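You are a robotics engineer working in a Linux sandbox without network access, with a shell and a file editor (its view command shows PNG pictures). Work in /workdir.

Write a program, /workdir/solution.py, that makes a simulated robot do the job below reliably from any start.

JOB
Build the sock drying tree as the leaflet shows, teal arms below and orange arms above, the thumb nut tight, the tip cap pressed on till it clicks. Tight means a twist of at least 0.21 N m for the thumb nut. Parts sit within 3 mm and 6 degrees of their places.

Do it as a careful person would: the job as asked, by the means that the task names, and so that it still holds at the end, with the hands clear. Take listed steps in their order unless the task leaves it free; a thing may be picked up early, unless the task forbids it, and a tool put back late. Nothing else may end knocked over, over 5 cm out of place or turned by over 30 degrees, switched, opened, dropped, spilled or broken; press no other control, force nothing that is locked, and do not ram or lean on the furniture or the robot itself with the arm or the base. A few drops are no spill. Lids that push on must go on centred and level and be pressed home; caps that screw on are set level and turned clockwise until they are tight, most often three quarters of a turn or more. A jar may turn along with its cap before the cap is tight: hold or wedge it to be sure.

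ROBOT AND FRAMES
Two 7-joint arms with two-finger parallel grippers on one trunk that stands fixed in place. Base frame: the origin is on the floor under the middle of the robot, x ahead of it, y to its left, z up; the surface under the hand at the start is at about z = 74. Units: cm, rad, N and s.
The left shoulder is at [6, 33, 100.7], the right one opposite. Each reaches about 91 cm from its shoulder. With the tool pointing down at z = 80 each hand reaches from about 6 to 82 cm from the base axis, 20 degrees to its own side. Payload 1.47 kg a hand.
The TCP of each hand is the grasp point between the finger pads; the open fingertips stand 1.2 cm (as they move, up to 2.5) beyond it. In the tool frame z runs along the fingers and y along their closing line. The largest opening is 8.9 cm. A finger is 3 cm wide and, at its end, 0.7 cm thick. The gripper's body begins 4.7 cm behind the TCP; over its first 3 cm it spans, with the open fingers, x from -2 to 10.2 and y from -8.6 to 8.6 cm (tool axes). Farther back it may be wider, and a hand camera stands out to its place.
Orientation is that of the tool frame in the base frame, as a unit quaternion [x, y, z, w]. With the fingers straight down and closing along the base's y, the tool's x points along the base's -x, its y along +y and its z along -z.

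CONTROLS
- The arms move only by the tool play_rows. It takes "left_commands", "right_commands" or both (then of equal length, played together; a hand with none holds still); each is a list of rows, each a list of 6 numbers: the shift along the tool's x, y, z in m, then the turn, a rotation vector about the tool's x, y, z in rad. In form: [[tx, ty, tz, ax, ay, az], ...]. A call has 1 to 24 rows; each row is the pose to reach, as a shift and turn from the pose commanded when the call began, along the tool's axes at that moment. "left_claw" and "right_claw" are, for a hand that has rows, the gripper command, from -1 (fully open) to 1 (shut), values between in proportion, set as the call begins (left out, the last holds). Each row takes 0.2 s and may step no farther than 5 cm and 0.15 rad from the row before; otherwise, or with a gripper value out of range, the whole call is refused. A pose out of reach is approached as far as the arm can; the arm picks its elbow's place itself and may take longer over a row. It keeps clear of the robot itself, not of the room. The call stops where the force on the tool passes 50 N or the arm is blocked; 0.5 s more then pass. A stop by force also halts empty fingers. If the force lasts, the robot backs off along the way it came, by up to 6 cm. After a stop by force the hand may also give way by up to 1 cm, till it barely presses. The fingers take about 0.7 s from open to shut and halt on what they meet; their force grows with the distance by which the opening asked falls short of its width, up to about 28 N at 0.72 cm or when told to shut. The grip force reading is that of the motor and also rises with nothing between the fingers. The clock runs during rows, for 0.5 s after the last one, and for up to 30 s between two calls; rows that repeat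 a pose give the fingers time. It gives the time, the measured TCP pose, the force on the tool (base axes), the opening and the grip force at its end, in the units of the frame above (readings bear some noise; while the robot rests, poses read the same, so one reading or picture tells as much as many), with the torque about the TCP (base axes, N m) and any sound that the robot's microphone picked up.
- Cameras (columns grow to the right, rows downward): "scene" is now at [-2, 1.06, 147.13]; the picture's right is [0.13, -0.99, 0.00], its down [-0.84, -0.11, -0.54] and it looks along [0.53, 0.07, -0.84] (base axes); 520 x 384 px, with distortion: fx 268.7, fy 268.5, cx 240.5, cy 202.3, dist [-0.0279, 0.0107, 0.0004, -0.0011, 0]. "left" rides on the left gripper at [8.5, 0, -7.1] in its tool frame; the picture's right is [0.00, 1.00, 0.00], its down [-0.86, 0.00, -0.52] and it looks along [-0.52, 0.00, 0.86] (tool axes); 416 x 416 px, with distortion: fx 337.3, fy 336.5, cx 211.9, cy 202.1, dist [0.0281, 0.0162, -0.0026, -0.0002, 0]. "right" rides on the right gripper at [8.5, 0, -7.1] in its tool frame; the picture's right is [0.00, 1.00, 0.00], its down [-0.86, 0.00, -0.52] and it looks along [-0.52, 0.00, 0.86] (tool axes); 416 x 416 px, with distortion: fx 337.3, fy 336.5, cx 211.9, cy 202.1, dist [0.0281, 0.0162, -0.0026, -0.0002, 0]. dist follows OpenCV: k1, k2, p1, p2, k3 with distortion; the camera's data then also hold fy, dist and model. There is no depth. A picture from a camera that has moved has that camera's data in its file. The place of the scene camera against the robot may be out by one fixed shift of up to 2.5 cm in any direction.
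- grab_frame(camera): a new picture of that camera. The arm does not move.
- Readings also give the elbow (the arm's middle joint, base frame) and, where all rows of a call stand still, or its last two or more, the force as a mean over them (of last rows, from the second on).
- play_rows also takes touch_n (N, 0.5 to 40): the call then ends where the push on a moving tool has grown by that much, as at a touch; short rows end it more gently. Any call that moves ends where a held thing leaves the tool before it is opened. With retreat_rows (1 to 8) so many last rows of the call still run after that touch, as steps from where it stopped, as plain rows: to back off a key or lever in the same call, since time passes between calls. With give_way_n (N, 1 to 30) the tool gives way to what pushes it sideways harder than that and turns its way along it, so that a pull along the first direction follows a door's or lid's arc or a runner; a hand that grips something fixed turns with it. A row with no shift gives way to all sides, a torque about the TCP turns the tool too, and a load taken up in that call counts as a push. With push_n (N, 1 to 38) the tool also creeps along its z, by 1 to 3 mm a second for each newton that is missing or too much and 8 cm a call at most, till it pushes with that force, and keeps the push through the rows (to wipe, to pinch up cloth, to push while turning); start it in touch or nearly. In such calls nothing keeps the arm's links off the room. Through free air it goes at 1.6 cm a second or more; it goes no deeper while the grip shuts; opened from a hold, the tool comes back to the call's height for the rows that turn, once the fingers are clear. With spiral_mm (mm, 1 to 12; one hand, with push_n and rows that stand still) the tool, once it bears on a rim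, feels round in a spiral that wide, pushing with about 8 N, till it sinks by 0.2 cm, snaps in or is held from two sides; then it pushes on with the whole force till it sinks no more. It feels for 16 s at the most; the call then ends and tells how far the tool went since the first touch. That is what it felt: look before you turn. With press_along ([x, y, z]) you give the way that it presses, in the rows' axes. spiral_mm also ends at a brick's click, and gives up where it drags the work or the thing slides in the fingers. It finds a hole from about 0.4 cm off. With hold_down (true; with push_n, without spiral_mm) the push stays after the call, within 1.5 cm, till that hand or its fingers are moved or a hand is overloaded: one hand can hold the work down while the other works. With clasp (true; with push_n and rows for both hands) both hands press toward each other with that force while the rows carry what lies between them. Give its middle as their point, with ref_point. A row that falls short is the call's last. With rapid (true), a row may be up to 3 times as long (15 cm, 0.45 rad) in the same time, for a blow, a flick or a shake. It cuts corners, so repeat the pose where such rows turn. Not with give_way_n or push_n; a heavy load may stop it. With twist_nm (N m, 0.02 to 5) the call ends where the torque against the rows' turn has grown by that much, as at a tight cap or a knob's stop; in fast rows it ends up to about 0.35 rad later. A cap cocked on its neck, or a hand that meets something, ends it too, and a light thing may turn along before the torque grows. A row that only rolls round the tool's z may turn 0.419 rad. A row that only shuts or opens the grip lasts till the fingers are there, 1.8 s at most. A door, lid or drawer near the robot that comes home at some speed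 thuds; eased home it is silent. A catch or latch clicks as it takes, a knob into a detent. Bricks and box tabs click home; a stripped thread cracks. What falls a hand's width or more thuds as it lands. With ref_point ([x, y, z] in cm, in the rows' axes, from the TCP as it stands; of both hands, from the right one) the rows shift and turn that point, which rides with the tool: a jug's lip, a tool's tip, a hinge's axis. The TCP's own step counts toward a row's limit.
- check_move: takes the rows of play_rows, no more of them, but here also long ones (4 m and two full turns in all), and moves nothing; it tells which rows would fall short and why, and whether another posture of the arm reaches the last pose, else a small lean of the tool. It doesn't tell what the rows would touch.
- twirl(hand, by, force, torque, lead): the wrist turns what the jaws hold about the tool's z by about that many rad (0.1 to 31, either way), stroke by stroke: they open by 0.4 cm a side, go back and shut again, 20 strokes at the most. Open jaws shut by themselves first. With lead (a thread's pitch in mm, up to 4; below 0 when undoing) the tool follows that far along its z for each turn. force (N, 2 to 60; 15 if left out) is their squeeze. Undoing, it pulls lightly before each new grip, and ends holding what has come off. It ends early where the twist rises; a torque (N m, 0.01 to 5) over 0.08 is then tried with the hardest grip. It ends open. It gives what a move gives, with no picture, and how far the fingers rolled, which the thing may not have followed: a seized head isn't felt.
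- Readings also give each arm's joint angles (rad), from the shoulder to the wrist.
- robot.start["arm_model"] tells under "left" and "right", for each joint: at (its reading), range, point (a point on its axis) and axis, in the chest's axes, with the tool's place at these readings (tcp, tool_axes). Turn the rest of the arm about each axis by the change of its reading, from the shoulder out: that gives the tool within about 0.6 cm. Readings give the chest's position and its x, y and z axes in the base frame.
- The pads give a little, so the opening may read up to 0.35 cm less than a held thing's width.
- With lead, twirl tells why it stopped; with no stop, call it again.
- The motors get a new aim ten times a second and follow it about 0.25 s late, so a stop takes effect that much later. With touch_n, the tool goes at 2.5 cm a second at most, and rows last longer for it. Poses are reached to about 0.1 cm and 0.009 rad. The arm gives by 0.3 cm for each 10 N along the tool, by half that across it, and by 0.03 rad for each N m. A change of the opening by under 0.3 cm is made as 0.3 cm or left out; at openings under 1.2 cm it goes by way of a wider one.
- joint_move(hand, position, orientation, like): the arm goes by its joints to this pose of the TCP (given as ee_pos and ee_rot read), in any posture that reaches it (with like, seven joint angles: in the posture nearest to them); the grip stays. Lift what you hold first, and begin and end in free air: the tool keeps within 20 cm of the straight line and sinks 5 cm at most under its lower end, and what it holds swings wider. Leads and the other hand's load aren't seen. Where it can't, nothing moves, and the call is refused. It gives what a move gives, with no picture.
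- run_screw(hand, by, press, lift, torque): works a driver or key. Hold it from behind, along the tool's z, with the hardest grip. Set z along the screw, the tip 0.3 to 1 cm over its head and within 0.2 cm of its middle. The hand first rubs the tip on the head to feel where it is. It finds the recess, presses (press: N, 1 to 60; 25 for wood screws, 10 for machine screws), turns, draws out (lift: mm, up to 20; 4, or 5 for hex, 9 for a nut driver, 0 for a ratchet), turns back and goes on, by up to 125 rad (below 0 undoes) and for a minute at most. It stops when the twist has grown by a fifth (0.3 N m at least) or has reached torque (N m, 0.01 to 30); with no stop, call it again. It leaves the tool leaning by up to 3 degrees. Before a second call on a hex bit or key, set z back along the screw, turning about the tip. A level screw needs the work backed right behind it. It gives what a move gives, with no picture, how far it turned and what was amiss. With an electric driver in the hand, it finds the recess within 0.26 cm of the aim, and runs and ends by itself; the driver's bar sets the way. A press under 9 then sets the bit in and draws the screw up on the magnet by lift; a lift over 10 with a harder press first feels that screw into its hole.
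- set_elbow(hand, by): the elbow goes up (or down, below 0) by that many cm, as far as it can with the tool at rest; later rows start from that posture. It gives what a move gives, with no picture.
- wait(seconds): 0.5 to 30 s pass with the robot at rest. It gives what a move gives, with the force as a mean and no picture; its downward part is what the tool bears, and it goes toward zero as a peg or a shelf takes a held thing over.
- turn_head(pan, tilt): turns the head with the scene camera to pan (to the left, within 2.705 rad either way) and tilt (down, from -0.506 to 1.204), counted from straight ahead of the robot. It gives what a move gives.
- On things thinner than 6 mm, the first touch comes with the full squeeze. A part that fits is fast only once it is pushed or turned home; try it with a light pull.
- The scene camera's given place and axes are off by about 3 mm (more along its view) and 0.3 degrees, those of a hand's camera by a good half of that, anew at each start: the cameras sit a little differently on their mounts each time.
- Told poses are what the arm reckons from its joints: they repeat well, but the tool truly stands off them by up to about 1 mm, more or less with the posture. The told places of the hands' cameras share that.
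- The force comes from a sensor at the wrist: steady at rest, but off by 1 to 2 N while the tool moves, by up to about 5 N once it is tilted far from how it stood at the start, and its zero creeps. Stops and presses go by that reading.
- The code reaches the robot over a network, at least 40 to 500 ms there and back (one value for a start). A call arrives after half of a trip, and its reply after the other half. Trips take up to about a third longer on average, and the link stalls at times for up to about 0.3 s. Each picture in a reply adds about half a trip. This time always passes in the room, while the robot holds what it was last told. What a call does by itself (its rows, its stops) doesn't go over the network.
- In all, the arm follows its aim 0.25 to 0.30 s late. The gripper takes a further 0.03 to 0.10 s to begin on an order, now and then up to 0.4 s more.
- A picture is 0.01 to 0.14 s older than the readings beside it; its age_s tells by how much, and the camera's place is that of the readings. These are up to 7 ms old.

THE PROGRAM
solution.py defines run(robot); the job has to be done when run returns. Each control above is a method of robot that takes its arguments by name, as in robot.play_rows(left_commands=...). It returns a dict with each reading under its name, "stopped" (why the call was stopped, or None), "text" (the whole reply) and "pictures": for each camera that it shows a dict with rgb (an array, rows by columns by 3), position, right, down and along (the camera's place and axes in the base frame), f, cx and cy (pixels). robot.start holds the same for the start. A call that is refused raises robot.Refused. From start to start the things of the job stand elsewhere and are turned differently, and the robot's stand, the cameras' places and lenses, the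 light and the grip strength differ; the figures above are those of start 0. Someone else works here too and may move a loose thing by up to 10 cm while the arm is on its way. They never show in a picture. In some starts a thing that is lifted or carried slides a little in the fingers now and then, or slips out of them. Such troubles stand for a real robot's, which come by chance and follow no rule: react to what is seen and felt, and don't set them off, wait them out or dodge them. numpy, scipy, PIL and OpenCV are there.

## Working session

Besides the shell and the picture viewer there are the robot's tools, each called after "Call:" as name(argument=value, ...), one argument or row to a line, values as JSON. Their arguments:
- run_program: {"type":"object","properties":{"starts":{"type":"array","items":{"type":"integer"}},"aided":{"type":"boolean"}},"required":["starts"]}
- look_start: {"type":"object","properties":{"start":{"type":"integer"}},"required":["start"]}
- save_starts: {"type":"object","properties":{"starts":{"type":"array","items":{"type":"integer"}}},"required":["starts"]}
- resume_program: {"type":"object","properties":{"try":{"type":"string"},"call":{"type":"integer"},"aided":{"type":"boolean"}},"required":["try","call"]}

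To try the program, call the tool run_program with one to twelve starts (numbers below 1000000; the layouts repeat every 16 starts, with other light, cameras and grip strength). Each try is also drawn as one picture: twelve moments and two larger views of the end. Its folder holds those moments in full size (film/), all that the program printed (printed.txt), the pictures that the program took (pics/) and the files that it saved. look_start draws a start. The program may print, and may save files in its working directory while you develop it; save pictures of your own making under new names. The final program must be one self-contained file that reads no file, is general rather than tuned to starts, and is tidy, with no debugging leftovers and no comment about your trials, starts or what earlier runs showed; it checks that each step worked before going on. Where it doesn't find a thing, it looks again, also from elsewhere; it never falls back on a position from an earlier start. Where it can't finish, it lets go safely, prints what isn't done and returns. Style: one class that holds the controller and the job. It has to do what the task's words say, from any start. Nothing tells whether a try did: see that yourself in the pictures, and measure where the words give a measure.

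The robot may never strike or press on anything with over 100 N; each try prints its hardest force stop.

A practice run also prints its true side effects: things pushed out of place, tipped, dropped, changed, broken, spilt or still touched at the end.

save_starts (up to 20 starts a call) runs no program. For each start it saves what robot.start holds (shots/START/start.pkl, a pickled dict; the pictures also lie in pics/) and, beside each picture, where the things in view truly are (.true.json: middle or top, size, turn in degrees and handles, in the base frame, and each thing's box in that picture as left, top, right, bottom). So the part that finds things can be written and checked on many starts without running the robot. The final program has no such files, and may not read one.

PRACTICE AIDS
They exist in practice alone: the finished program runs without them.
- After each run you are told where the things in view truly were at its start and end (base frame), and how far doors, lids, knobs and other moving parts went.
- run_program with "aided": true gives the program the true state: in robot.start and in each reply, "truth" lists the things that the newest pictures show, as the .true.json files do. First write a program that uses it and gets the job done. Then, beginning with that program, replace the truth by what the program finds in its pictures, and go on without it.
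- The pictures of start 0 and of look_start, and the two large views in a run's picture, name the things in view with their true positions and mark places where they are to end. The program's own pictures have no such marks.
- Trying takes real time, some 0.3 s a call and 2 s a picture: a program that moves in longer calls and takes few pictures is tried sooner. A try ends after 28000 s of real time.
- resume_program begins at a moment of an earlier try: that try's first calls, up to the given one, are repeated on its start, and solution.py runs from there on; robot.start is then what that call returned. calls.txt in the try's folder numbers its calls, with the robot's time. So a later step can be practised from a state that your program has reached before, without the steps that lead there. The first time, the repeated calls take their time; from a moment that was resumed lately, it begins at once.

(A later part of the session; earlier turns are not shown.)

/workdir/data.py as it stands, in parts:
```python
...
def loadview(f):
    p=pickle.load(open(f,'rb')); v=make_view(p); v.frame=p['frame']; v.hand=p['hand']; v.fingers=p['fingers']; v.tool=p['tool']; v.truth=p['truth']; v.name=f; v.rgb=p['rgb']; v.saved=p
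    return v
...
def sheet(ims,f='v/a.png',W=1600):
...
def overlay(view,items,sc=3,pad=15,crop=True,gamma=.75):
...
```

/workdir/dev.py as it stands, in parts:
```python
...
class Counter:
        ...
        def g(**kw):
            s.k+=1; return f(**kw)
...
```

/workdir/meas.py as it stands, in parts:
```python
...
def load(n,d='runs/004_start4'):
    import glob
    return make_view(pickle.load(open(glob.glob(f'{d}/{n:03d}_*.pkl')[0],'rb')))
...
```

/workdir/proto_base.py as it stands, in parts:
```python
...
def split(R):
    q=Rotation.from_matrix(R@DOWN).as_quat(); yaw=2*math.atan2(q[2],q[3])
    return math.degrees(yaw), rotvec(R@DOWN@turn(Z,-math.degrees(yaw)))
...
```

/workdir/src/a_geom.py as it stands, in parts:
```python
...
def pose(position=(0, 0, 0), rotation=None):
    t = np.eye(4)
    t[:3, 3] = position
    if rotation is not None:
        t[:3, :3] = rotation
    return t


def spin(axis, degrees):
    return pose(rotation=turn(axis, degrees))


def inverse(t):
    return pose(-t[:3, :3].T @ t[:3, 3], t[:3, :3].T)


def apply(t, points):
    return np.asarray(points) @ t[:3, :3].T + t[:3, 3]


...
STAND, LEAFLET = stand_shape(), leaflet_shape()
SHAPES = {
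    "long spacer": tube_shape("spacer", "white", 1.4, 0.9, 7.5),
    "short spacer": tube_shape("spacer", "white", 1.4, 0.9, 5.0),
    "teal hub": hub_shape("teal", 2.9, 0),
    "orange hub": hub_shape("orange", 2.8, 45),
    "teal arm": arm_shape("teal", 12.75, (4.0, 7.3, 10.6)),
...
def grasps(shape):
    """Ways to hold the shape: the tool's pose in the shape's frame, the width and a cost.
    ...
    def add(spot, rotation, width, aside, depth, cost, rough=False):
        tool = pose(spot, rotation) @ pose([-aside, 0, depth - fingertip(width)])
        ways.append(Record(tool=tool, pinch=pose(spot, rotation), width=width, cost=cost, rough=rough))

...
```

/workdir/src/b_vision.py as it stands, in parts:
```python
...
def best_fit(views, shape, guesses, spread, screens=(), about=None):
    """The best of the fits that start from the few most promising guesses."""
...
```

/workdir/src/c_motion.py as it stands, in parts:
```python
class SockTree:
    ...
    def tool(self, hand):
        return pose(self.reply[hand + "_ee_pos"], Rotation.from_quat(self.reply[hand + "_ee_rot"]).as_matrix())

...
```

View /workdir/v/a.png

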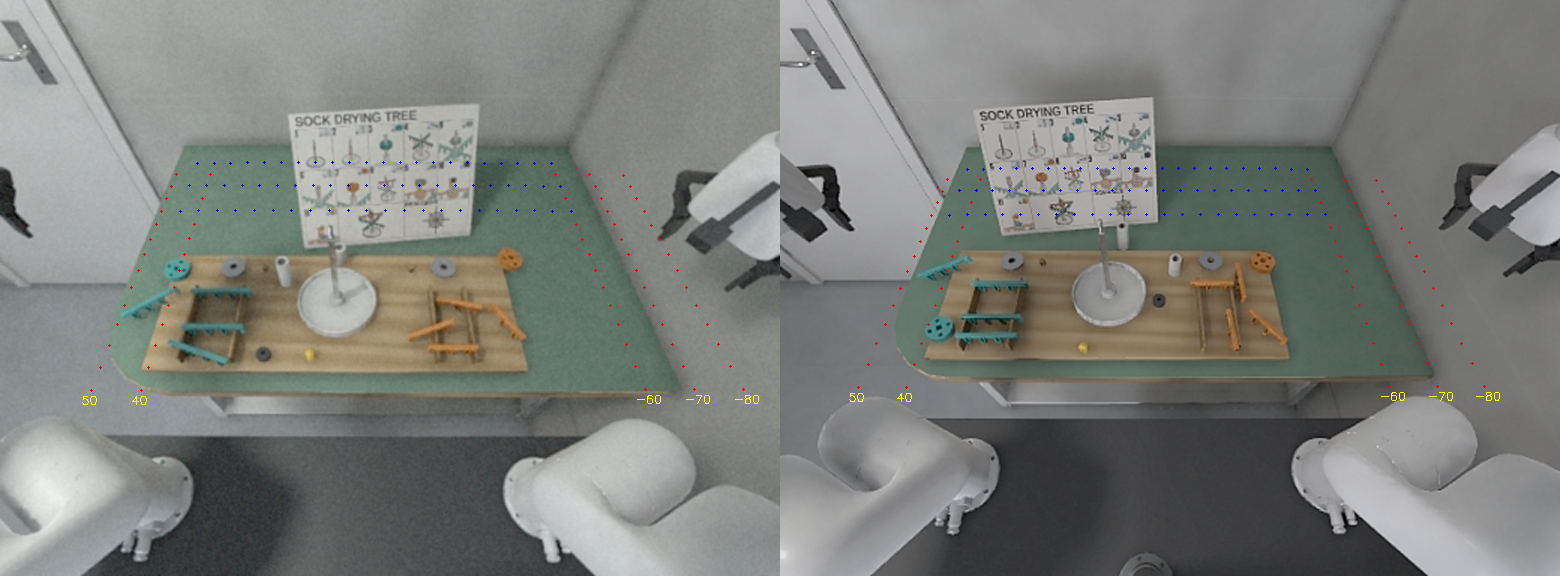

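```bash
cd /workdir && cut -c1-200 runs/026_start17/log.txt | grep -v "^ [0-9/]* \(grip\|stand\) \|PLAY failed right" | awk 'NR<=45 || /stroke|twirl|twists|follow|arm match|dropped|no plan|review|missed|moved|not there/' | head -90; tail -18 runs/026_start17/log.txt
```

```text
 129/24 pick name=long spacer hand=left at=[57.76 17.39 75.38] grasp=[-1.81 0 0.49] tilt=75 cost=3.70
 199/24 spiral got=[-0.11 -0.19 -8.11] why=None
 252/24 sink caught=4.15 depth=20.40 first=3.79 got=[-0.13 -0.09 -20.44] force=[2.6 -1.3 3.6]
 260/24 confirm step=[0.03 0.08 -0.11 0.21 1.04 -0] match=0.87 count=60 filled=1.03
    long spacer [39.85  8.17 81.99] yaw -150.0 tilt 1.1 | truth ([39.9, 8.2, 81.9], 44.0, 180)
== 1 t=178.6 calls=71
 271/25 pick name=teal hub hand=left at=[53.47 49.15 75.51] grasp=[0 0 1.52] tilt=0 cost=0.91
 332/26 sink caught=4.15 depth=7.50 first=4.20 got=[-0.03 -0.08 -7.43] force=[-2.6 -0.2 0.7]
 341/26 confirm step=[0.11 -0.06 -0.38 -0.57 0.23 1.43] match=0.92 count=117 filled=0.86
 346/27 confirm step=[0.06 0.01 -0.19 -0.47 -0.57 1.97] match=0.84 count=248 filled=0.87
    teal hub [39.85  8.19 86.45] yaw -88.0 tilt 0.7 | truth ([39.8, 8.2, 86.5], 91.0, 0)
== 2 t=236.7 calls=96
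 361/28 pick name=short spacer hand=right at=[46.06 -5.59 77.77] grasp=[0 0 2.78] tilt=0 cost=0.46
 397/29 put down name=short spacer at=[39.89 -24.74 77.94]
 410/34 pick name=tip cap hand=right at=[40.09 -8.24 76.36] grasp=[0 0 1.9] tilt=0 cost=1.45
 450/34 put down name=tip cap at=[27.85 21.3 76.5]
 461/35 pick name=teal arm hand=left at=[36.41 33.27 78.92] grasp=[5 0 1.29] tilt=0 cost=1.68
 500/35 sink caught=1.00 depth=2.00 first=1.22 got=[-0.1 -0.06 -1.94] force=[0.5 0.7 0.5]
 506/36 confirm step=[0.22 -0.16 -0.01 0.39 8.43 -0.03] match=0.94 count=100 filled=1.00
    teal arm [47.92  8.09 85.67] yaw -0.0 tilt 8.4 | truth ([47.8, 8.2, 85.9], 0.0, 6)
== 3 t=378.9 calls=155
 522/37 pick name=teal arm hand=left at=[31.89 33.27 78.88] grasp=[5 0 1.29] tilt=0 cost=1.72
 677/37 spiral got=[-0.39 0.22 -2.17] why=None
 684/37 sink caught=1.00 depth=2.00 first=0.69 got=[-0.05 0.18 -2.11] force=[-1.8 1.4 1]
 692/38 confirm step=[0.24 -0.04 -0.05 -0.94 8.27 -1.32] match=0.82 count=116 filled=1.01
    teal arm [39.64  0.15 85.64] yaw -91.4 tilt 8.3 | truth ([39.6, 0.2, 85.9], -91.0, 6)
== 4 t=464.3 calls=182
   PLAY failed left 184 short [ 17.56  31.09 101.32] gap 8.89
   PLAY failed left 185 short [ 17.58  31.06 101.35] gap 8.89
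   PLAY failed left 186 short [ 17.58  31.06 101.35] gap 8.89
   PLAY failed left 187 short [ 17.58  31.06 101.35] gap 8.89
   PLAY failed left 188 short [ 17.58  31.06 101.35] gap 8.89
   PLAY failed left 189 short [ 17.58  31.06 101.35] gap 8.89
   PLAY failed left 190 short [ 17.58  31.06 101.35] gap 8.89
   PLAY failed left 191 short [ 17.58  31.06 101.35] gap 8.89
   PLAY failed left 192 short [ 17.58  31.06 101.35] gap 8.89
 713/39 pick name=teal arm hand=left at=[27.38 33.26 78.87] grasp=[5.44 0 1.17] tilt=30 cost=2.63
 863/40 spiral got=[-0.34 0.01 -2.15] why=None
 871/40 sink caught=1.00 depth=2.00 first=0.90 got=[0.05 -0.03 -2.05] force=[1.1 -1.4 0.9]
 880/40 confirm step=[-0.04 -0.02 0.01 0.15 5 -0.57] match=0.81 count=116 filled=1.00
    teal arm [39.92 16.17 86.05] yaw 89.4 tilt 5.0 | truth ([39.8, 16.3, 86.2], 90.0, 3)
== 5 t=547.6 calls=215
 894/41 pick name=teal arm hand=left at=[44.45 37.63 78.33] grasp=[5 0 1.29] tilt=0 cost=1.83
 946/42 sink caught=1.00 depth=2.00 first=1.20 got=[0.11 -0.02 -2.02] force=[0.3 0.4 0.6]
 954/42 confirm step=[0.02 0.03 -0.1 -0.06 5.26 -0.7] match=0.92 count=100 filled=1.01
 961/42 arm match=0.72 side=-0.05 step=[0.05 -0.03 0.1 1.11 3.15 -0.12]
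 961/42 arm match=0.72 side=-0.10 step=[0 -0.05 0.03 -0.93 3.17 -0.5]
 961/42 arm match=0.85 side=-0.10 step=[0.26 -0.03 0.06 -0.94 4.08 -0.69]
 961/42 arm match=0.80 side=-0.14 step=[0.03 -0.1 -0.15 -0.75 1.77 -0.37]
 1470/52 arm match=0.86 side=-0.08 step=[0.06 -0.03 -0.04 0.9 2.1 -0.6]
 1470/52 arm match=0.91 side=-0.07 step=[0.1 -0.02 0.02 0.58 2.66 -0.59]
 1470/52 arm match=0.92 side=-0.09 step=[0.06 -0.04 0 -0.23 2.39 -0.61]
 1470/52 arm match=0.85 side=-0.11 step=[0.13 -0.05 0.1 -1.08 3.24 -0.89]
 1560/56 moved name=thumb nut by=[6.69 -2.37 0.06]
 1768/59 stroke left=0.70 twist=-0.01 force=[-0.2 -0.2 0] why=None
 1824/59 stroke left=0.60 twist=-0.01 force=[0.1 0 0] why=None
 1866/59 stroke left=0.50 twist=0.02 force=[0.5 -0.5 -0.2] why=None
 1900/59 stroke left=0.39 twist=-0.01 force=[0.5 -0.1 -0.3] why=None
 1928/59 stroke left=0.29 twist=-0.03 force=[0.3 -0.5 -0.3] why=None
 1962/59 stroke left=0.19 twist=-0.02 force=[0.1 -0.2 0] why=None
 2024/59 stroke left=0.09 twist=-0.04 force=[0.7 2.2 -0.2] why=None
 2060/59 stroke left=0.02 twist=-0.11 force=[-0.7 -0.3 -0.2] why=ght hand): the torque grew by the amount asked; the commanded pose is 
 2125/59 twirl why=st rose to the torque asked for
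 2143/59 twists twists=[0 0.43] zero=-0.01
 2300/63 follow match=0.79 step=[0 -0.15 -0.07 -0.01 -0.01 -0.03]
== 16 t=1326.2 calls=535
 2300/63 follow match=0.79 step=[0 -0.15 -0.07 -0.01 -0.01 -0.03]
   long spacer [-0.04  0.09 81.9 ] 41.0 180
   teal hub [-0.14  0.09 86.5 ] 87.0 0
   teal clip arm [ 0.36  8.19 86.4 ] 87.0 0
   teal clip arm [-0.44 -7.91 86.4 ] -92.0 0
   teal clip arm [ 7.96 -0.31 86.4 ] -3.0 0
   teal clip arm [-8.14  0.49 86.4 ] 177.0 0
   lock disc [-0.14  0.09 88.5 ] -14.0 0
   short spacer [-0.14  0.09 91.3 ] -66.0 0
   orange hub [-0.14  0.09 94.6 ] 87.0 0
   orange clip arm [ 4.26 -4.81 94.5 ] -48.0 0
   orange clip arm [-5.04 -4.21 94.5 ] -138.0 0
   orange clip arm [ 4.76  4.49 94.5 ] 42.0 0
   orange clip arm [-4.54  4.99 94.5 ] 132.0 0
   lock disc [-0.04  0.09 96.6 ] 94.0 0
   thumb nut [-0.14  0.09 97.6 ] -60.0 0
   yellow tip cap [-0.14  0.09 99.7 ] 74.0 0
```

```bash
cd /workdir && cut -c1-200 runs/026_start23/log.txt | grep -v "^ [0-9/]* \(stand\) \|PLAY failed right" | sed -n '14,200p'
```

```text
 256/30 pick name=short spacer hand=left at=[58.19 5.27 77.76] grasp=[0 0 2.78] tilt=0 cost=0.43
 278/30 grip match=0.82 count=67 change=[0 0.03 -0 -0.61 -0.05 0]
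 286/31 put down name=short spacer at=[32.84 -4.78 77.74]
 297/35 pick name=tip cap hand=left at=[30.3 8.9 76.4] grasp=[0 0 1.9] tilt=0 cost=1.46
 321/35 grip match=0.90 count=10 change=[0.01 0.03 -0.01 0.01 -0.27 0]
 330/35 put down name=tip cap at=[32.78 19.22 76.21]
 339/36 pick name=teal arm hand=left at=[63.14 43.03 75.29] grasp=[7.3 1.73 -0.95] tilt=90 cost=2.81
 360/36 grip match=0.82 count=100 change=[0.23 -0.65 -0.01 0.22 0.01 3.25]
 369/36 sink caught=1.00 depth=2.00 first=1.28 got=[-0.05 0.07 -2.02] force=[0.9 -1.2 2.9]
 378/37 confirm step=[0.01 -0.12 0.06 -0.23 5.88 -2.08] match=0.72 count=116 filled=1.11
    teal arm [52.75  7.94 85.8 ] yaw -2.1 tilt 5.9 | truth ([52.8, 8.3, 85.9], 0.0, 6)
== 3 t=289.5 calls=152
 397/38 pick name=teal arm hand=left at=[45.82 33.25 78.97] grasp=[5 0 1.29] tilt=0 cost=1.69
 424/39 grip match=0.90 count=69 change=[-0.11 -0.04 0.97 0.06 7.04 0.09]
 526/39 spiral got=[0.48 -0.09 -1] why=None
 533/39 sink caught=1.00 depth=2.00 first=0.18 got=[0.36 -0.21 -1.12] force=[-0.1 0.3 0.5]
 546/39 grip match=0.91 count=69 change=[-0.11 -0.03 1.03 0.05 8.47 -0.03]
 558/40 follow match=0.32 step=[0.14 -0.73 0.04 0.05 -0.04 -3.24]
 564/40 grip match=0.96 count=69 change=[-0.13 -0.04 0.86 0.11 7.65 0.03]
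 580/41 follow match=0.32 step=[0.15 -0.71 0.02 0.04 -0.02 -5.29]
 585/42 grip match=0.88 count=69 change=[-0.13 -0.04 0.83 0.14 7.62 -0]
 598/43 follow match=0.59 step=[0.14 -0.26 0.16 0.02 -0.04 23.53]
 606/44 grip match=0.90 count=71 change=[-0.14 -0.05 0.68 0.17 6.64 0.11]
 616/44 put down name=teal arm at=[48.87 43.25 78.47]
 633/44 pick name=teal arm hand=left at=[41.29 33.27 78.97] grasp=[5 0 1.29] tilt=0 cost=1.71
   PLAY failed left 217 stopped in row 4 (left hand): the held thing left the tool; the commanded pose is now the measured one [ 46.25  12.16 107.2 ] gap 0.0
   heard: thud 217
 656/45 dropped name=teal arm at=[46.25 12.16 107.2]
 669/46 moved name=teal arm by=[-11.02 8.79 -2.06]
 677/47 no plan name=teal arm at=[35.86 21.41 75.88] axis=[0.94 0.34 -0.02]
 687/50 pick name=tip cap hand=left at=[32.17 19.21 76.33] grasp=[-0.2 -0.11 2.03] tilt=15 cost=3.77
 704/51 grip match=1.00 count=11 change=[0.03 -0.01 -0.01 -0.21 0.34 0]
 713/51 put down name=tip cap at=[46.84 33.29 76.3]
 724/52 pick name=teal arm hand=left at=[36.8 33.24 78.95] grasp=[5 0 1.29] tilt=0 cost=1.72
 754/53 grip match=0.96 count=70 change=[-0.05 -0.05 0.68 0.06 5.3 0.15]
 765/55 follow match=0.59 step=[0.12 -0.25 0.14 0.02 -0.04 20.86]
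 769/55 grip match=0.94 count=71 change=[-0.01 -0.06 0.47 0.09 6.44 0.12]
 781/56 follow match=0.34 step=[0.13 -0.74 0.07 0.09 -0.05 -4.5]
 786/56 grip match=0.90 count=79 change=[-0.03 -0.04 -0 0.16 3.4 -0.01]
 799/57 follow match=0.32 step=[0.08 -0.71 0.02 0.04 -0.07 -2.78]
 803/58 grip match=0.94 count=78 change=[-0.04 -0.02 -0.02 0.22 3.56 -0.07]
 816/59 follow match=0.57 step=[0.14 -0.28 0.13 0.02 -0.05 11.28]
 825/60 grip match=0.97 count=79 change=[-0.03 -0.03 -0.01 0.27 3.6 0.01]
 833/60 put down name=teal arm at=[32.83 43.29 78.28]
 841/61 pick name=teal arm hand=left at=[49.04 43.28 78.38] grasp=[3.23 0 1.26] tilt=15 cost=1.52
 859/61 grip match=0.97 count=58 change=[0.31 -0.03 0.14 -0 1.3 0]
 878/62 follow match=0.43 step=[0.16 -0.26 0.1 0.02 -0.02 -2.31]
 889/63 grip match=0.97 count=58 change=[0.32 -0.04 0.24 -0.01 4.64 0.03]
 920/63 spiral got=[0.03 0.25 -1.75] why=ft hand): it sank and bears again, or is held from two sides; the comm
 924/63 sink caught=1.00 depth=2.00 first=0.32 got=[0.05 0.16 -1.76] force=[0.3 -0.3 0]
 928/63 confirm step=[-0.14 -0.18 0.22 0.45 7.53 1.15] match=0.99 count=84 filled=1.01
    teal arm [44.86 16.04 85.79] yaw 91.2 tilt 7.5 | truth ([44.8, 16.0, 85.9], 91.0, 6)
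== 4 t=659.3 calls=319
 938/64 pick name=teal arm hand=left at=[32.93 43.31 78.38] grasp=[3.73 0 1.26] tilt=15 cost=1.53
 958/64 grip match=0.90 count=61 change=[0.01 -0.03 0.07 0 1.28 0.02]
 970/66 follow match=0.28 step=[0.01 -0.71 0.03 0.02 -0.06 10.22]
 974/66 grip match=0.90 count=61 change=[0.06 -0.04 0.09 0.01 1.44 0.03]
 986/67 follow match=0.27 step=[-0.05 -0.69 0.04 0.01 -0.03 11.25]
 991/67 grip match=0.95 count=60 change=[0.5 -0.05 0.25 0.01 2.38 0.05]
 1003/68 follow match=0.30 step=[0.06 -0.68 0.04 0.01 -0.04 10.47]
 1013/69 grip match=0.93 count=60 change=[0.49 -0.05 0.34 0.01 5.82 0.09]
 1075/69 spiral got=[-0.47 -0.07 -1.69] why=ft hand): it sank and bears again, or is held from two sides; the comm
 1079/69 sink caught=1.00 depth=2.00 first=0.36 got=[-0.41 -0.1 -1.69] force=[-0.6 -0.4 0.8]
 1083/69 confirm step=[-0.12 0.27 0.24 -0.77 6.3 1.67] match=0.94 count=97 filled=1.01
    teal arm [37.    7.86 85.94] yaw -178.4 tilt 6.3 | truth ([37.0, 7.8, 86.2], -179.0, 4)
== 5 t=746.6 calls=361
 1089/70 no plan name=teal arm at=[35.83 21.41 75.87] axis=[0.93 0.34 -0.13]
 1101/73 no plan name=teal arm at=[35.89 21.42 75.88] axis=[0.94 0.33 0.07]
 1109/74 no plan name=teal arm at=[35.88 21.4 75.89] axis=[0.94 0.34 -0]
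 1121/77 no plan name=teal arm at=[35.85 21.41 75.85] axis=[0.94 0.34 -0.03]
 1134/80 no plan name=teal arm at=[35.83 21.41 75.86] axis=[0.93 0.33 -0.14]
 1146/83 no plan name=teal arm at=[35.84 21.4 75.86] axis=[0.94 0.33 -0.08]
 1157/87 no plan name=teal arm at=[35.85 21.42 75.87] axis=[0.94 0.34 -0.09]
 1169/90 no plan name=teal arm at=[35.88 21.39 75.89] axis=[0.94 0.34 0.01]
 1179/93 no plan name=teal arm at=[35.86 21.41 75.89] axis=[0.94 0.34 -0.01]
 1188/96 no plan name=teal arm at=[35.89 21.4 75.88] axis=[0.94 0.34 0.04]
Traceback (most recent call last):
  File "solution.py", line 1600, in run
    try: s.build()
         ~~~~~~~^^
  File "solution.py", line 1509, in build
    added = [self.add(name) for _ in group]
             ~~~~~~~~^^^^^^
  File "solution.py", line 1565, in add
    p=SockTree.add(s,name); show(s,p); print(f'== {len(s.fitted())} t={s.reply["t"]} calls={s.robot.k}')
  File "solution.py", line 1500, in add
    raise RuntimeError(f"the {name} could not be fitted")
RuntimeError: the teal arm could not be fitted

 1198/99 follow match=0.82 step=[0.14 -0.28 0.15 0.06 0.01 1.73]
   long spacer [ 0.05 -0.01 81.9 ] 24.0 0
   teal hub [ 0.05 -0.01 86.6 ] 1.0 3
   teal clip arm [ 8.05  0.19 86.3 ] 1.0 4
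   teal clip arm [-7.95 -0.21 86.2 ] -179.0 4
   teal clip arm [-0.15  7.99 85.9 ] 91.0 6
```

```bash
cd /workdir
python3 - <<'E'
from data import *
for n in (17,19,23):
    names=set()
    for f in sorted(glob.glob(f'runs/026_start{n}/*.pkl')):
        for t in pickle.load(open(f,'rb'))['truth']: names.add(t['name'])
    print(n,names)
fs=sorted(glob.glob('runs/026_start23/*.pkl'))
for f in fs[40:62]:
    p=pickle.load(open(f,'rb')); print(f[-14:],p['t'],p['fitted'],p['held'] and p['held'][0],[ (t['centre'],t['yaw'],t['tilt']) for t in p['truth'] if t['name']=='teal hub'])
for n in (7,8,12):
    print(n,[(t['name'],t['centre'],t['yaw'],t['tilt']) for t in json.load(open(f'shots/{n}/pics/000_scene.true.json'))['things'] if 'arm' in t['name'] and t['tilt']>20])
E
```

```text
17 {'short spacer', 'orange hub', 'yellow tip cap', 'teal hub', 'lock disc', 'orange clip arm', 'thumb nut', 'long spacer', 'teal clip arm'}
19 {'short spacer', 'orange hub', 'yellow tip cap', 'teal hub', 'lock disc', 'orange clip arm', 'thumb nut', 'long spacer', 'teal clip arm'}
23 {'short spacer', 'orange hub', 'yellow tip cap', 'teal hub', 'lock disc', 'orange clip arm', 'thumb nut', 'long spacer', 'teal clip arm'}
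3/040_left.pkl 264.9 2 None [([44.8, 8.2, 86.5], 0.0, 0)]
3/041_left.pkl 268.8 2 None [([44.8, 8.2, 86.5], 0.0, 0)]
3/042_left.pkl 279.8 2 teal arm [([44.8, 8.2, 86.5], 0.0, 0)]
3/043_left.pkl 289.5 2 None [([44.8, 8.2, 86.6], 0.0, 3)]
3/044_left.pkl 304.3 3 None [([44.8, 8.2, 86.6], 0.0, 3)]
3/045_left.pkl 312.8 3 None [([44.8, 8.2, 86.6], 0.0, 3)]
3/046_left.pkl 321.1 3 None [([44.8, 8.2, 86.6], 0.0, 3)]
3/047_left.pkl 339.5 3 teal arm [([44.8, 8.2, 86.6], 0.0, 3)]
3/048_left.pkl 366.8 3 teal arm [([45.0, 8.0, 86.6], 1.0, 3)]
3/049_left.pkl 371.3 3 teal arm [([45.0, 8.0, 86.6], 1.0, 3)]
3/050_left.pkl 375.2 3 teal arm [([45.0, 8.0, 86.6], 1.0, 3)]
3/051_left.pkl 378.3 3 teal arm [([45.0, 8.0, 86.6], 1.0, 4)]
3/052_left.pkl 382.9 3 teal arm [([45.0, 8.0, 86.6], 1.0, 3)]
3/053_left.pkl 387.0 3 teal arm [([45.0, 8.0, 86.6], 1.0, 3)]
3/054_left.pkl 390.1 3 teal arm [([45.0, 8.0, 86.6], 1.0, 3)]
3/055_left.pkl 394.9 3 teal arm [([45.0, 8.0, 86.6], 1.0, 3)]
3/056_left.pkl 399.0 3 teal arm [([45.0, 8.0, 86.6], 1.0, 3)]
3/057_left.pkl 404.8 3 teal arm [([45.0, 8.0, 86.6], 1.0, 3)]
3/058_left.pkl 423.8 3 None [([45.0, 8.0, 86.6], 1.0, 3)]
3/059_left.pkl 432.4 3 None [([45.0, 8.0, 86.6], 1.0, 3)]
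3/060_left.pkl 440.9 3 None [([45.0, 8.0, 86.6], 1.0, 3)]
3/061_left.pkl 460.9 3 None [([45.0, 8.0, 86.6], 1.0, 3)]
7 [('teal clip arm', [62.1, 44.0, 75.1], 48.0, 86)]
8 [('teal clip arm', [37.5, 47.1, 74.5], -169.0, 88)]
12 [('orange clip arm', [48.0, -18.4, 75.7], -90.0, 88)]
```

```bash
cd /workdir && grep -n "stand " runs/026_start23/log.txt | head -24 | cut -c1-120; python3 - <<'E'
from data import *
ims=[]
for k in (47,48,49,50):
    v=loadview(f'runs/026_start23/{k:03d}_left.pkl'); p=v.saved
    items=[(STAND,p['stand'])]
    if p['held']: items.append((SHAPES[p['held'][0]],v.tool@p['held'][1]))
    ims.append(overlay(v,items,sc=1,crop=False))
sheet(ims,W=1700)
E
```

```text
5: 145/27 stand match=0.90 count=440 shift=[-0.03 -0.05 0.07]
15: 222/28 stand match=0.94 count=324 shift=[-0.01 -0.1 0.08]
28: 360/36 stand match=0.91 count=56 shift=[0.03 -0.06 0.01]
35: 424/39 stand match=0.87 count=187 shift=[-0.07 -0.13 0.06]
39: 546/39 stand match=0.86 count=181 shift=[0.12 -0.33 0.06]
42: 564/40 stand match=0.87 count=173 shift=[0.16 -0.34 0.05]
45: 585/42 stand match=0.87 count=178 shift=[0.12 -0.33 0.05]
60: 754/53 stand match=0.83 count=181 shift=[0.12 -0.35 0.07]
63: 769/55 stand match=0.82 count=186 shift=[0.17 -0.35 0.06]
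66: 786/56 stand match=0.83 count=185 shift=[0.15 -0.34 0.07]
69: 803/58 stand match=0.88 count=181 shift=[0.15 -0.34 0.06]
75: 859/61 stand match=0.35 count=224 shift=[-0.06 -0.12 -0.01]
78: 889/63 stand match=0.92 count=218 shift=[0.16 -0.23 0.03]
86: 958/64 stand match=0.89 count=225 shift=[0.14 -0.35 0.05]
89: 974/66 stand match=0.94 count=216 shift=[0.13 -0.34 0.04]
92: 991/67 stand match=0.91 count=217 shift=[0.12 -0.34 0.07]
95: 1013/69 stand match=0.79 count=219 shift=[0.09 -0.26 0.05]
```

View /workdir/v/a.png

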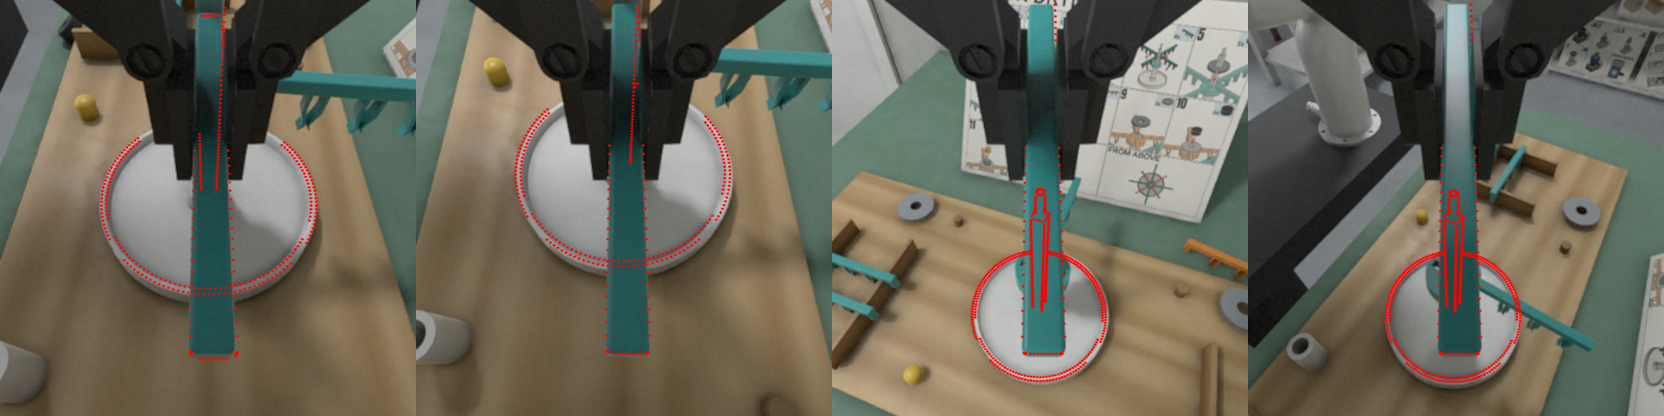

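```bash
cd /workdir && cat > t10.py <<'E'
from data import *
import sys
for n in sys.argv[1:]:
  fs=sorted(glob.glob(f'runs/{n}/*.pkl'))
  for i,f in enumerate(fs):
    p=pickle.load(open(f,'rb'))
    if not p['held'] or 'arm' not in p['held'][0]: continue
    v=loadview(f); name,grip=p['held']; sh=SHAPES[name]
    G=min(grasps(sh),key=lambda g:np.abs(inverse(g.tool)-grip).sum())
    pinch=inverse(G.tool)@G.pinch
    slides = itertools.product((0, -0.35, 0.35, -0.7, 0.7), (0, -0.3, 0.3, 0.6, 0.9, 1.2), (0, -4, 4, -9, 9, -15, 15))
    guesses = [v.tool @ pose([x, 0, z]) @ pinch @ spin(Y, a) @ inverse(pinch) @ grip for x, z, a in slides]
    r=best_fit([v],sh,guesses,[0.15, 0.05, 0.1, 0.3, 2, .2],about=v.tool@pinch)
    c=apply(r.pose,[sh.length/2-.31,0,-.94])
    T=[t for t in p['truth'] if all(w in t['name'] for w in name.split())]
    if not T: continue
    t=min(T,key=lambda t:np.linalg.norm(c-t['centre']))
    print(f[5:],name[0],'err(part axes)',(c-t['centre'])@r.pose[:3,:3],'tilt est %.1f true %d'%(math.degrees(math.asin(-r.pose[2,0])),t['tilt']),'match %.2f n %d'%(r.match,r.count),'sd',r.error*[1,1,1,57,57,57])
E
python3 t10.py 026_start23 026_start17 | cut -c1-170
```

```text
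026_start23/042_left.pkl t err(part axes) [0.12 0.13 0.  ] tilt est -0.3 true 1 match 0.82 n 100 sd [0.04 0.02 0.06 0.27 0.34 0.08]
026_start23/047_left.pkl t err(part axes) [-0.18 -0.08  0.22] tilt est 7.1 true 0 match 0.90 n 69 sd [0.03 0.02 0.06 0.28 0.8  0.09]
026_start23/048_left.pkl t err(part axes) [-0.04 -0.05  0.21] tilt est 1.0 true 4 match 0.90 n 69 sd [0.03 0.02 0.06 0.29 0.68 0.08]
026_start23/049_left.pkl t err(part axes) [0.03 0.01 0.22] tilt est 13.4 true 10 match 0.79 n 70 sd [0.03 0.02 0.07 0.28 0.78 0.08]
026_start23/050_left.pkl t err(part axes) [-0.09 -0.06  0.19] tilt est 14.7 true 10 match 0.90 n 69 sd [0.03 0.02 0.06 0.29 0.73 0.09]
026_start23/051_left.pkl t err(part axes) [ 0.01 -0.01  0.15] tilt est -1.0 true 5 match 0.96 n 69 sd [0.03 0.02 0.06 0.29 0.73 0.08]
026_start23/052_left.pkl t err(part axes) [-0.01 -0.01  0.12] tilt est 12.7 true 10 match 0.79 n 71 sd [0.03 0.02 0.07 0.28 0.78 0.07]
026_start23/053_left.pkl t err(part axes) [-0.01 -0.05  0.11] tilt est 14.0 true 10 match 0.91 n 70 sd [0.03 0.02 0.06 0.29 0.7  0.08]
026_start23/054_left.pkl t err(part axes) [ 0.03 -0.01  0.14] tilt est 0.1 true 4 match 0.91 n 69 sd [0.03 0.02 0.06 0.29 0.72 0.09]
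026_start23/055_left.pkl t err(part axes) [0.01 0.06 0.07] tilt est 13.0 true 11 match 0.80 n 71 sd [0.03 0.02 0.07 0.28 0.78 0.07]
026_start23/056_left.pkl t err(part axes) [-0.04 -0.07  0.11] tilt est 13.9 true 10 match 0.93 n 70 sd [0.03 0.02 0.06 0.29 0.74 0.08]
026_start23/057_left.pkl t err(part axes) [-0.02  0.01  0.01] tilt est -1.2 true 4 match 0.90 n 71 sd [0.03 0.02 0.07 0.28 0.78 0.08]
026_start23/072_left.pkl t err(part axes) [-0.05 -0.01  0.27] tilt est 5.1 true 0 match 0.96 n 70 sd [0.03 0.02 0.07 0.29 0.83 0.07]
026_start23/073_left.pkl t err(part axes) [ 0.23 -0.04  0.21] tilt est 13.8 true 9 match 0.82 n 60 sd [0.03 0.02 0.04 0.3  0.34 0.07]
026_start23/074_left.pkl t err(part axes) [-0.07 -0.06  0.29] tilt est 13.8 true 9 match 0.90 n 71 sd [0.03 0.02 0.06 0.29 0.68 0.08]
026_start23/075_left.pkl t err(part axes) [-0.04 -0.02  0.08] tilt est 1.2 true 3 match 0.94 n 71 sd [0.03 0.02 0.06 0.29 0.75 0.08]
026_start23/076_left.pkl t err(part axes) [ 0.02 -0.06  0.11] tilt est 11.8 true 9 match 0.79 n 80 sd [0.03 0.02 0.03 0.28 0.29 0.06]
026_start23/077_left.pkl t err(part axes) [-0.02 -0.07  0.09] tilt est 13.0 true 9 match 0.97 n 71 sd [0.03 0.02 0.06 0.29 0.73 0.08]
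026_start23/078_left.pkl t err(part axes) [ 0.01 -0.03 -0.13] tilt est -2.7 true 4 match 0.89 n 79 sd [0.03 0.02 0.03 0.28 0.27 0.06]
026_start23/079_left.pkl t err(part axes) [ 0.04  0.07 -0.04] tilt est 9.8 true 9 match 0.81 n 79 sd [0.03 0.02 0.03 0.29 0.29 0.05]
026_start23/080_left.pkl t err(part axes) [ 0.02 -0.06 -0.05] tilt est 10.1 true 9 match 0.94 n 78 sd [0.03 0.02 0.03 0.28 0.26 0.06]
026_start23/081_left.pkl t err(part axes) [ 0.07  0.03 -0.06] tilt est 0.1 true 1 match 0.94 n 78 sd [0.03 0.02 0.03 0.28 0.27 0.05]
026_start23/082_left.pkl t err(part axes) [ 0.1   0.03 -0.05] tilt est 9.9 true 9 match 0.78 n 79 sd [0.03 0.02 0.03 0.29 0.29 0.06]
026_start23/083_left.pkl t err(part axes) [-0.05 -0.06 -0.05] tilt est 10.1 true 9 match 0.96 n 78 sd [0.03 0.02 0.03 0.28 0.26 0.06]
026_start23/084_left.pkl t err(part axes) [ 0.06  0.01 -0.12] tilt est 0.0 true 1 match 0.97 n 79 sd [0.03 0.02 0.03 0.28 0.26 0.05]
026_start23/088_left.pkl t err(part axes) [ 0.34 -0.01 -0.05] tilt est 1.3 true 1 match 0.97 n 58 sd [0.11 0.02 0.06 0.29 0.3  0.07]
026_start23/089_left.pkl t err(part axes) [0.34 0.01 0.04] tilt est -6.9 true 8 match 0.91 n 58 sd [0.11 0.02 0.06 0.28 0.3  0.09]
026_start23/090_left.pkl t err(part axes) [ 0.5  -0.01  0.06] tilt est -6.3 true 8 match 0.97 n 58 sd [0.1  0.02 0.06 0.28 0.31 0.08]
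026_start23/091_left.pkl t err(part axes) [ 0.24 -0.04 -0.02] tilt est 3.1 true 2 match 0.97 n 58 sd [0.1  0.02 0.06 0.28 0.35 0.09]
026_start23/096_left.pkl t err(part axes) [ 0.19 -0.06 -0.  ] tilt est 1.4 true 1 match 0.90 n 61 sd [0.11 0.02 0.06 0.28 0.28 0.09]
026_start23/097_left.pkl t err(part axes) [0.39 0.06 0.06] tilt est -6.1 true 8 match 0.85 n 60 sd [0.11 0.02 0.06 0.28 0.31 0.09]
026_start23/098_left.pkl t err(part axes) [ 0.18 -0.05 -0.03] tilt est -7.0 true 8 match 0.93 n 60 sd [0.11 0.02 0.06 0.28 0.28 0.08]
026_start23/099_left.pkl t err(part axes) [ 0.24 -0.04  0.  ] tilt est 0.2 true 1 match 0.90 n 61 sd [0.11 0.02 0.06 0.28 0.28 0.08]
026_start23/100_left.pkl t err(part axes) [ 0.23 -0.02 -0.01] tilt est -6.6 true 8 match 0.80 n 60 sd [0.11 0.02 0.06 0.28 0.29 0.09]
026_start23/101_left.pkl t err(part axes) [ 0.22 -0.04 -0.  ] tilt est -6.8 true 8 match 0.93 n 60 sd [0.11 0.02 0.06 0.28 0.29 0.08]
026_start23/102_left.pkl t err(part axes) [0.67 0.   0.05] tilt est 0.8 true 1 match 0.95 n 60 sd [0.11 0.02 0.06 0.28 0.32 0.09]
026_start23/103_left.pkl t err(part axes) [0.66 0.01 0.07] tilt est -5.9 true 8 match 0.82 n 57 sd [0.11 0.02 0.06 0.28 0.32 0.08]
026_start23/104_left.pkl t err(part axes) [0.6  0.01 0.07] tilt est -2.6 true 5 match 0.98 n 59 sd [0.1  0.02 0.06 0.28 0.36 0.08]
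026_start23/105_left.pkl t err(part axes) [ 0.6  -0.01  0.06] tilt est 3.4 true 1 match 0.93 n 60 sd [0.1  0.02 0.06 0.28 0.36 0.08]
026_start17/043_left.pkl t err(part axes) [-0.   -0.12 -0.09] tilt est 0.5 true 1 match 0.82 n 82 sd [0.03 0.02 0.03 0.28 0.24 0.05]
026_start17/048_left.pkl t err(part axes) [ 0.03  0.04 -0.12] tilt est 1.0 true 1 match 0.88 n 80 sd [0.03 0.02 0.03 0.29 0.25 0.06]
026_start17/053_left.pkl t err(part axes) [-0.12 -0.06 -0.06] tilt est 0.2 true 0 match 0.68 n 75 sd [0.03 0.02 0.03 0.23 0.09 0.12]
026_start17/058_left.pkl t err(part axes) [-0.01  0.09 -0.16] tilt est 1.3 true 1 match 0.85 n 79 sd [0.03 0.02 0.03 0.29 0.24 0.05]
026_start17/080_right.pkl o err(part axes) [ 0.03 -0.06  0.05] tilt est -0.3 true 1 match 0.88 n 72 sd [0.03 0.02 0.04 0.26 0.24 0.06]
026_start17/085_right.pkl o err(part axes) [0.08 0.03 0.08] tilt est 1.0 true 1 match 0.97 n 68 sd [0.03 0.02 0.04 0.23 0.22 0.06]
026_start17/090_right.pkl o err(part axes) [ 0.07 -0.05  0.05] tilt est -0.7 true 1 match 0.88 n 59 sd [0.04 0.02 0.07 0.24 0.64 0.09]
026_start17/095_right.pkl o err(part axes) [ 0.13 -0.04  0.05] tilt est 0.7 true 1 match 0.85 n 65 sd [0.03 0.02 0.03 0.29 0.31 0.09]
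```

```bash
cd /workdir && cat > t11.py <<'E'
from data import *
import sys
for d in sorted(glob.glob('runs/0[12]*')):
  fs=sorted(glob.glob(d+'/*.pkl')); prev=None; out=[]
  for i,f in enumerate(fs):
    p=pickle.load(open(f,'rb'))
    if not isinstance(p,dict) or not p.get('held'): prev=None; continue
    name,grip=p['held']; sh=SHAPES[name]
    if prev is None: g0=grip
    prev=1
    t0=p['tool']@g0
    c=apply(t0,[sh.length/2-.31,0,-.94]) if sh.kind=='arm' else t0[:3,3]
    T=[t for t in p['truth'] if all(w in t['name'] for w in name.split())]
    if not T: continue
    t=min(T,key=lambda t:np.linalg.norm(c-t['centre']))
    e=(t['centre']-c)@p['tool'][:3,:3]; tilt=math.degrees(math.acos(min(1,abs(t0[2,2]))))
    out.append((np.abs(e).max(),f'{f[-13:-4]} {name} slide(tool) {e} tilt nominal {tilt:.0f} true {t["tilt"]}',abs(tilt-min(t['tilt'],180-t['tilt']))))
  if out:
    print(d,len(out),'median',np.median([o[0] for o in out]).round(2))
    for o in out:
        if o[0]>0.2 or o[2]>3: print('    ',o[1])
E
python3 t11.py | cut -c1-150
```

```text
runs/026_start16 17 median 0.09
runs/026_start17 18 median 0.11
     /117_left tip cap slide(tool) [-0.04 -0.01  0.33] tilt nominal 0 true 3
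runs/026_start19 20 median 0.12
     /043_left teal arm slide(tool) [-0.21 -0.02  0.1 ] tilt nominal 4 true 2
     /048_left teal arm slide(tool) [-0.15  0.04  0.54] tilt nominal 0 true 4
     088_right orange hub slide(tool) [-0.14  0.04  0.31] tilt nominal 0 true 2
runs/026_start23 44 median 0.27
     /042_left teal arm slide(tool) [ 0.12 -0.02  0.44] tilt nominal 0 true 1
     /048_left teal arm slide(tool) [-0.31 -0.01  0.07] tilt nominal 7 true 4
     /049_left teal arm slide(tool) [-0.33  0.05  0.13] tilt nominal 7 true 10
     /050_left teal arm slide(tool) [-0.25 -0.02  0.11] tilt nominal 7 true 10
     /051_left teal arm slide(tool) [-0.34  0.03  0.08] tilt nominal 9 true 5
     /052_left teal arm slide(tool) [-0.27  0.03  0.08] tilt nominal 7 true 10
     /053_left teal arm slide(tool) [-0.3  -0.01  0.06] tilt nominal 7 true 10
     /054_left teal arm slide(tool) [-0.36  0.02  0.08] tilt nominal 8 true 4
     /055_left teal arm slide(tool) [-0.28  0.1   0.05] tilt nominal 7 true 11
     /056_left teal arm slide(tool) [-0.27 -0.04  0.09] tilt nominal 7 true 10
     /057_left teal arm slide(tool) [-0.27  0.05  0.03] tilt nominal 8 true 4
     /073_left teal arm slide(tool) [-0.09  0.02  0.31] tilt nominal 7 true 9
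     /074_left teal arm slide(tool) [-0.11 -0.02  0.33] tilt nominal 7 true 9
     /075_left teal arm slide(tool) [-0.13  0.02  0.28] tilt nominal 5 true 3
     /076_left teal arm slide(tool) [-0.14 -0.01  0.3 ] tilt nominal 7 true 9
     /077_left teal arm slide(tool) [-0.13 -0.03  0.28] tilt nominal 7 true 9
     /078_left teal arm slide(tool) [-0.11  0.01  0.28] tilt nominal 6 true 4
     /079_left teal arm slide(tool) [-0.1   0.11  0.33] tilt nominal 7 true 9
     /080_left teal arm slide(tool) [-0.11 -0.03  0.31] tilt nominal 7 true 9
     /081_left teal arm slide(tool) [-0.17  0.05  0.33] tilt nominal 3 true 1
     /082_left teal arm slide(tool) [-0.16  0.07  0.32] tilt nominal 7 true 9
     /083_left teal arm slide(tool) [-0.04 -0.04  0.33] tilt nominal 7 true 9
     /084_left teal arm slide(tool) [-0.15  0.04  0.26] tilt nominal 4 true 1
     /091_left teal arm slide(tool) [ 0.05 -0.01  0.2 ] tilt nominal 1 true 2
     /102_left teal arm slide(tool) [-0.2   0.04  0.09] tilt nominal 2 true 1
     /104_left teal arm slide(tool) [-0.16  0.05  0.32] tilt nominal 8 true 5
     /105_left teal arm slide(tool) [-0.16  0.04  0.32] tilt nominal 2 true 1
```

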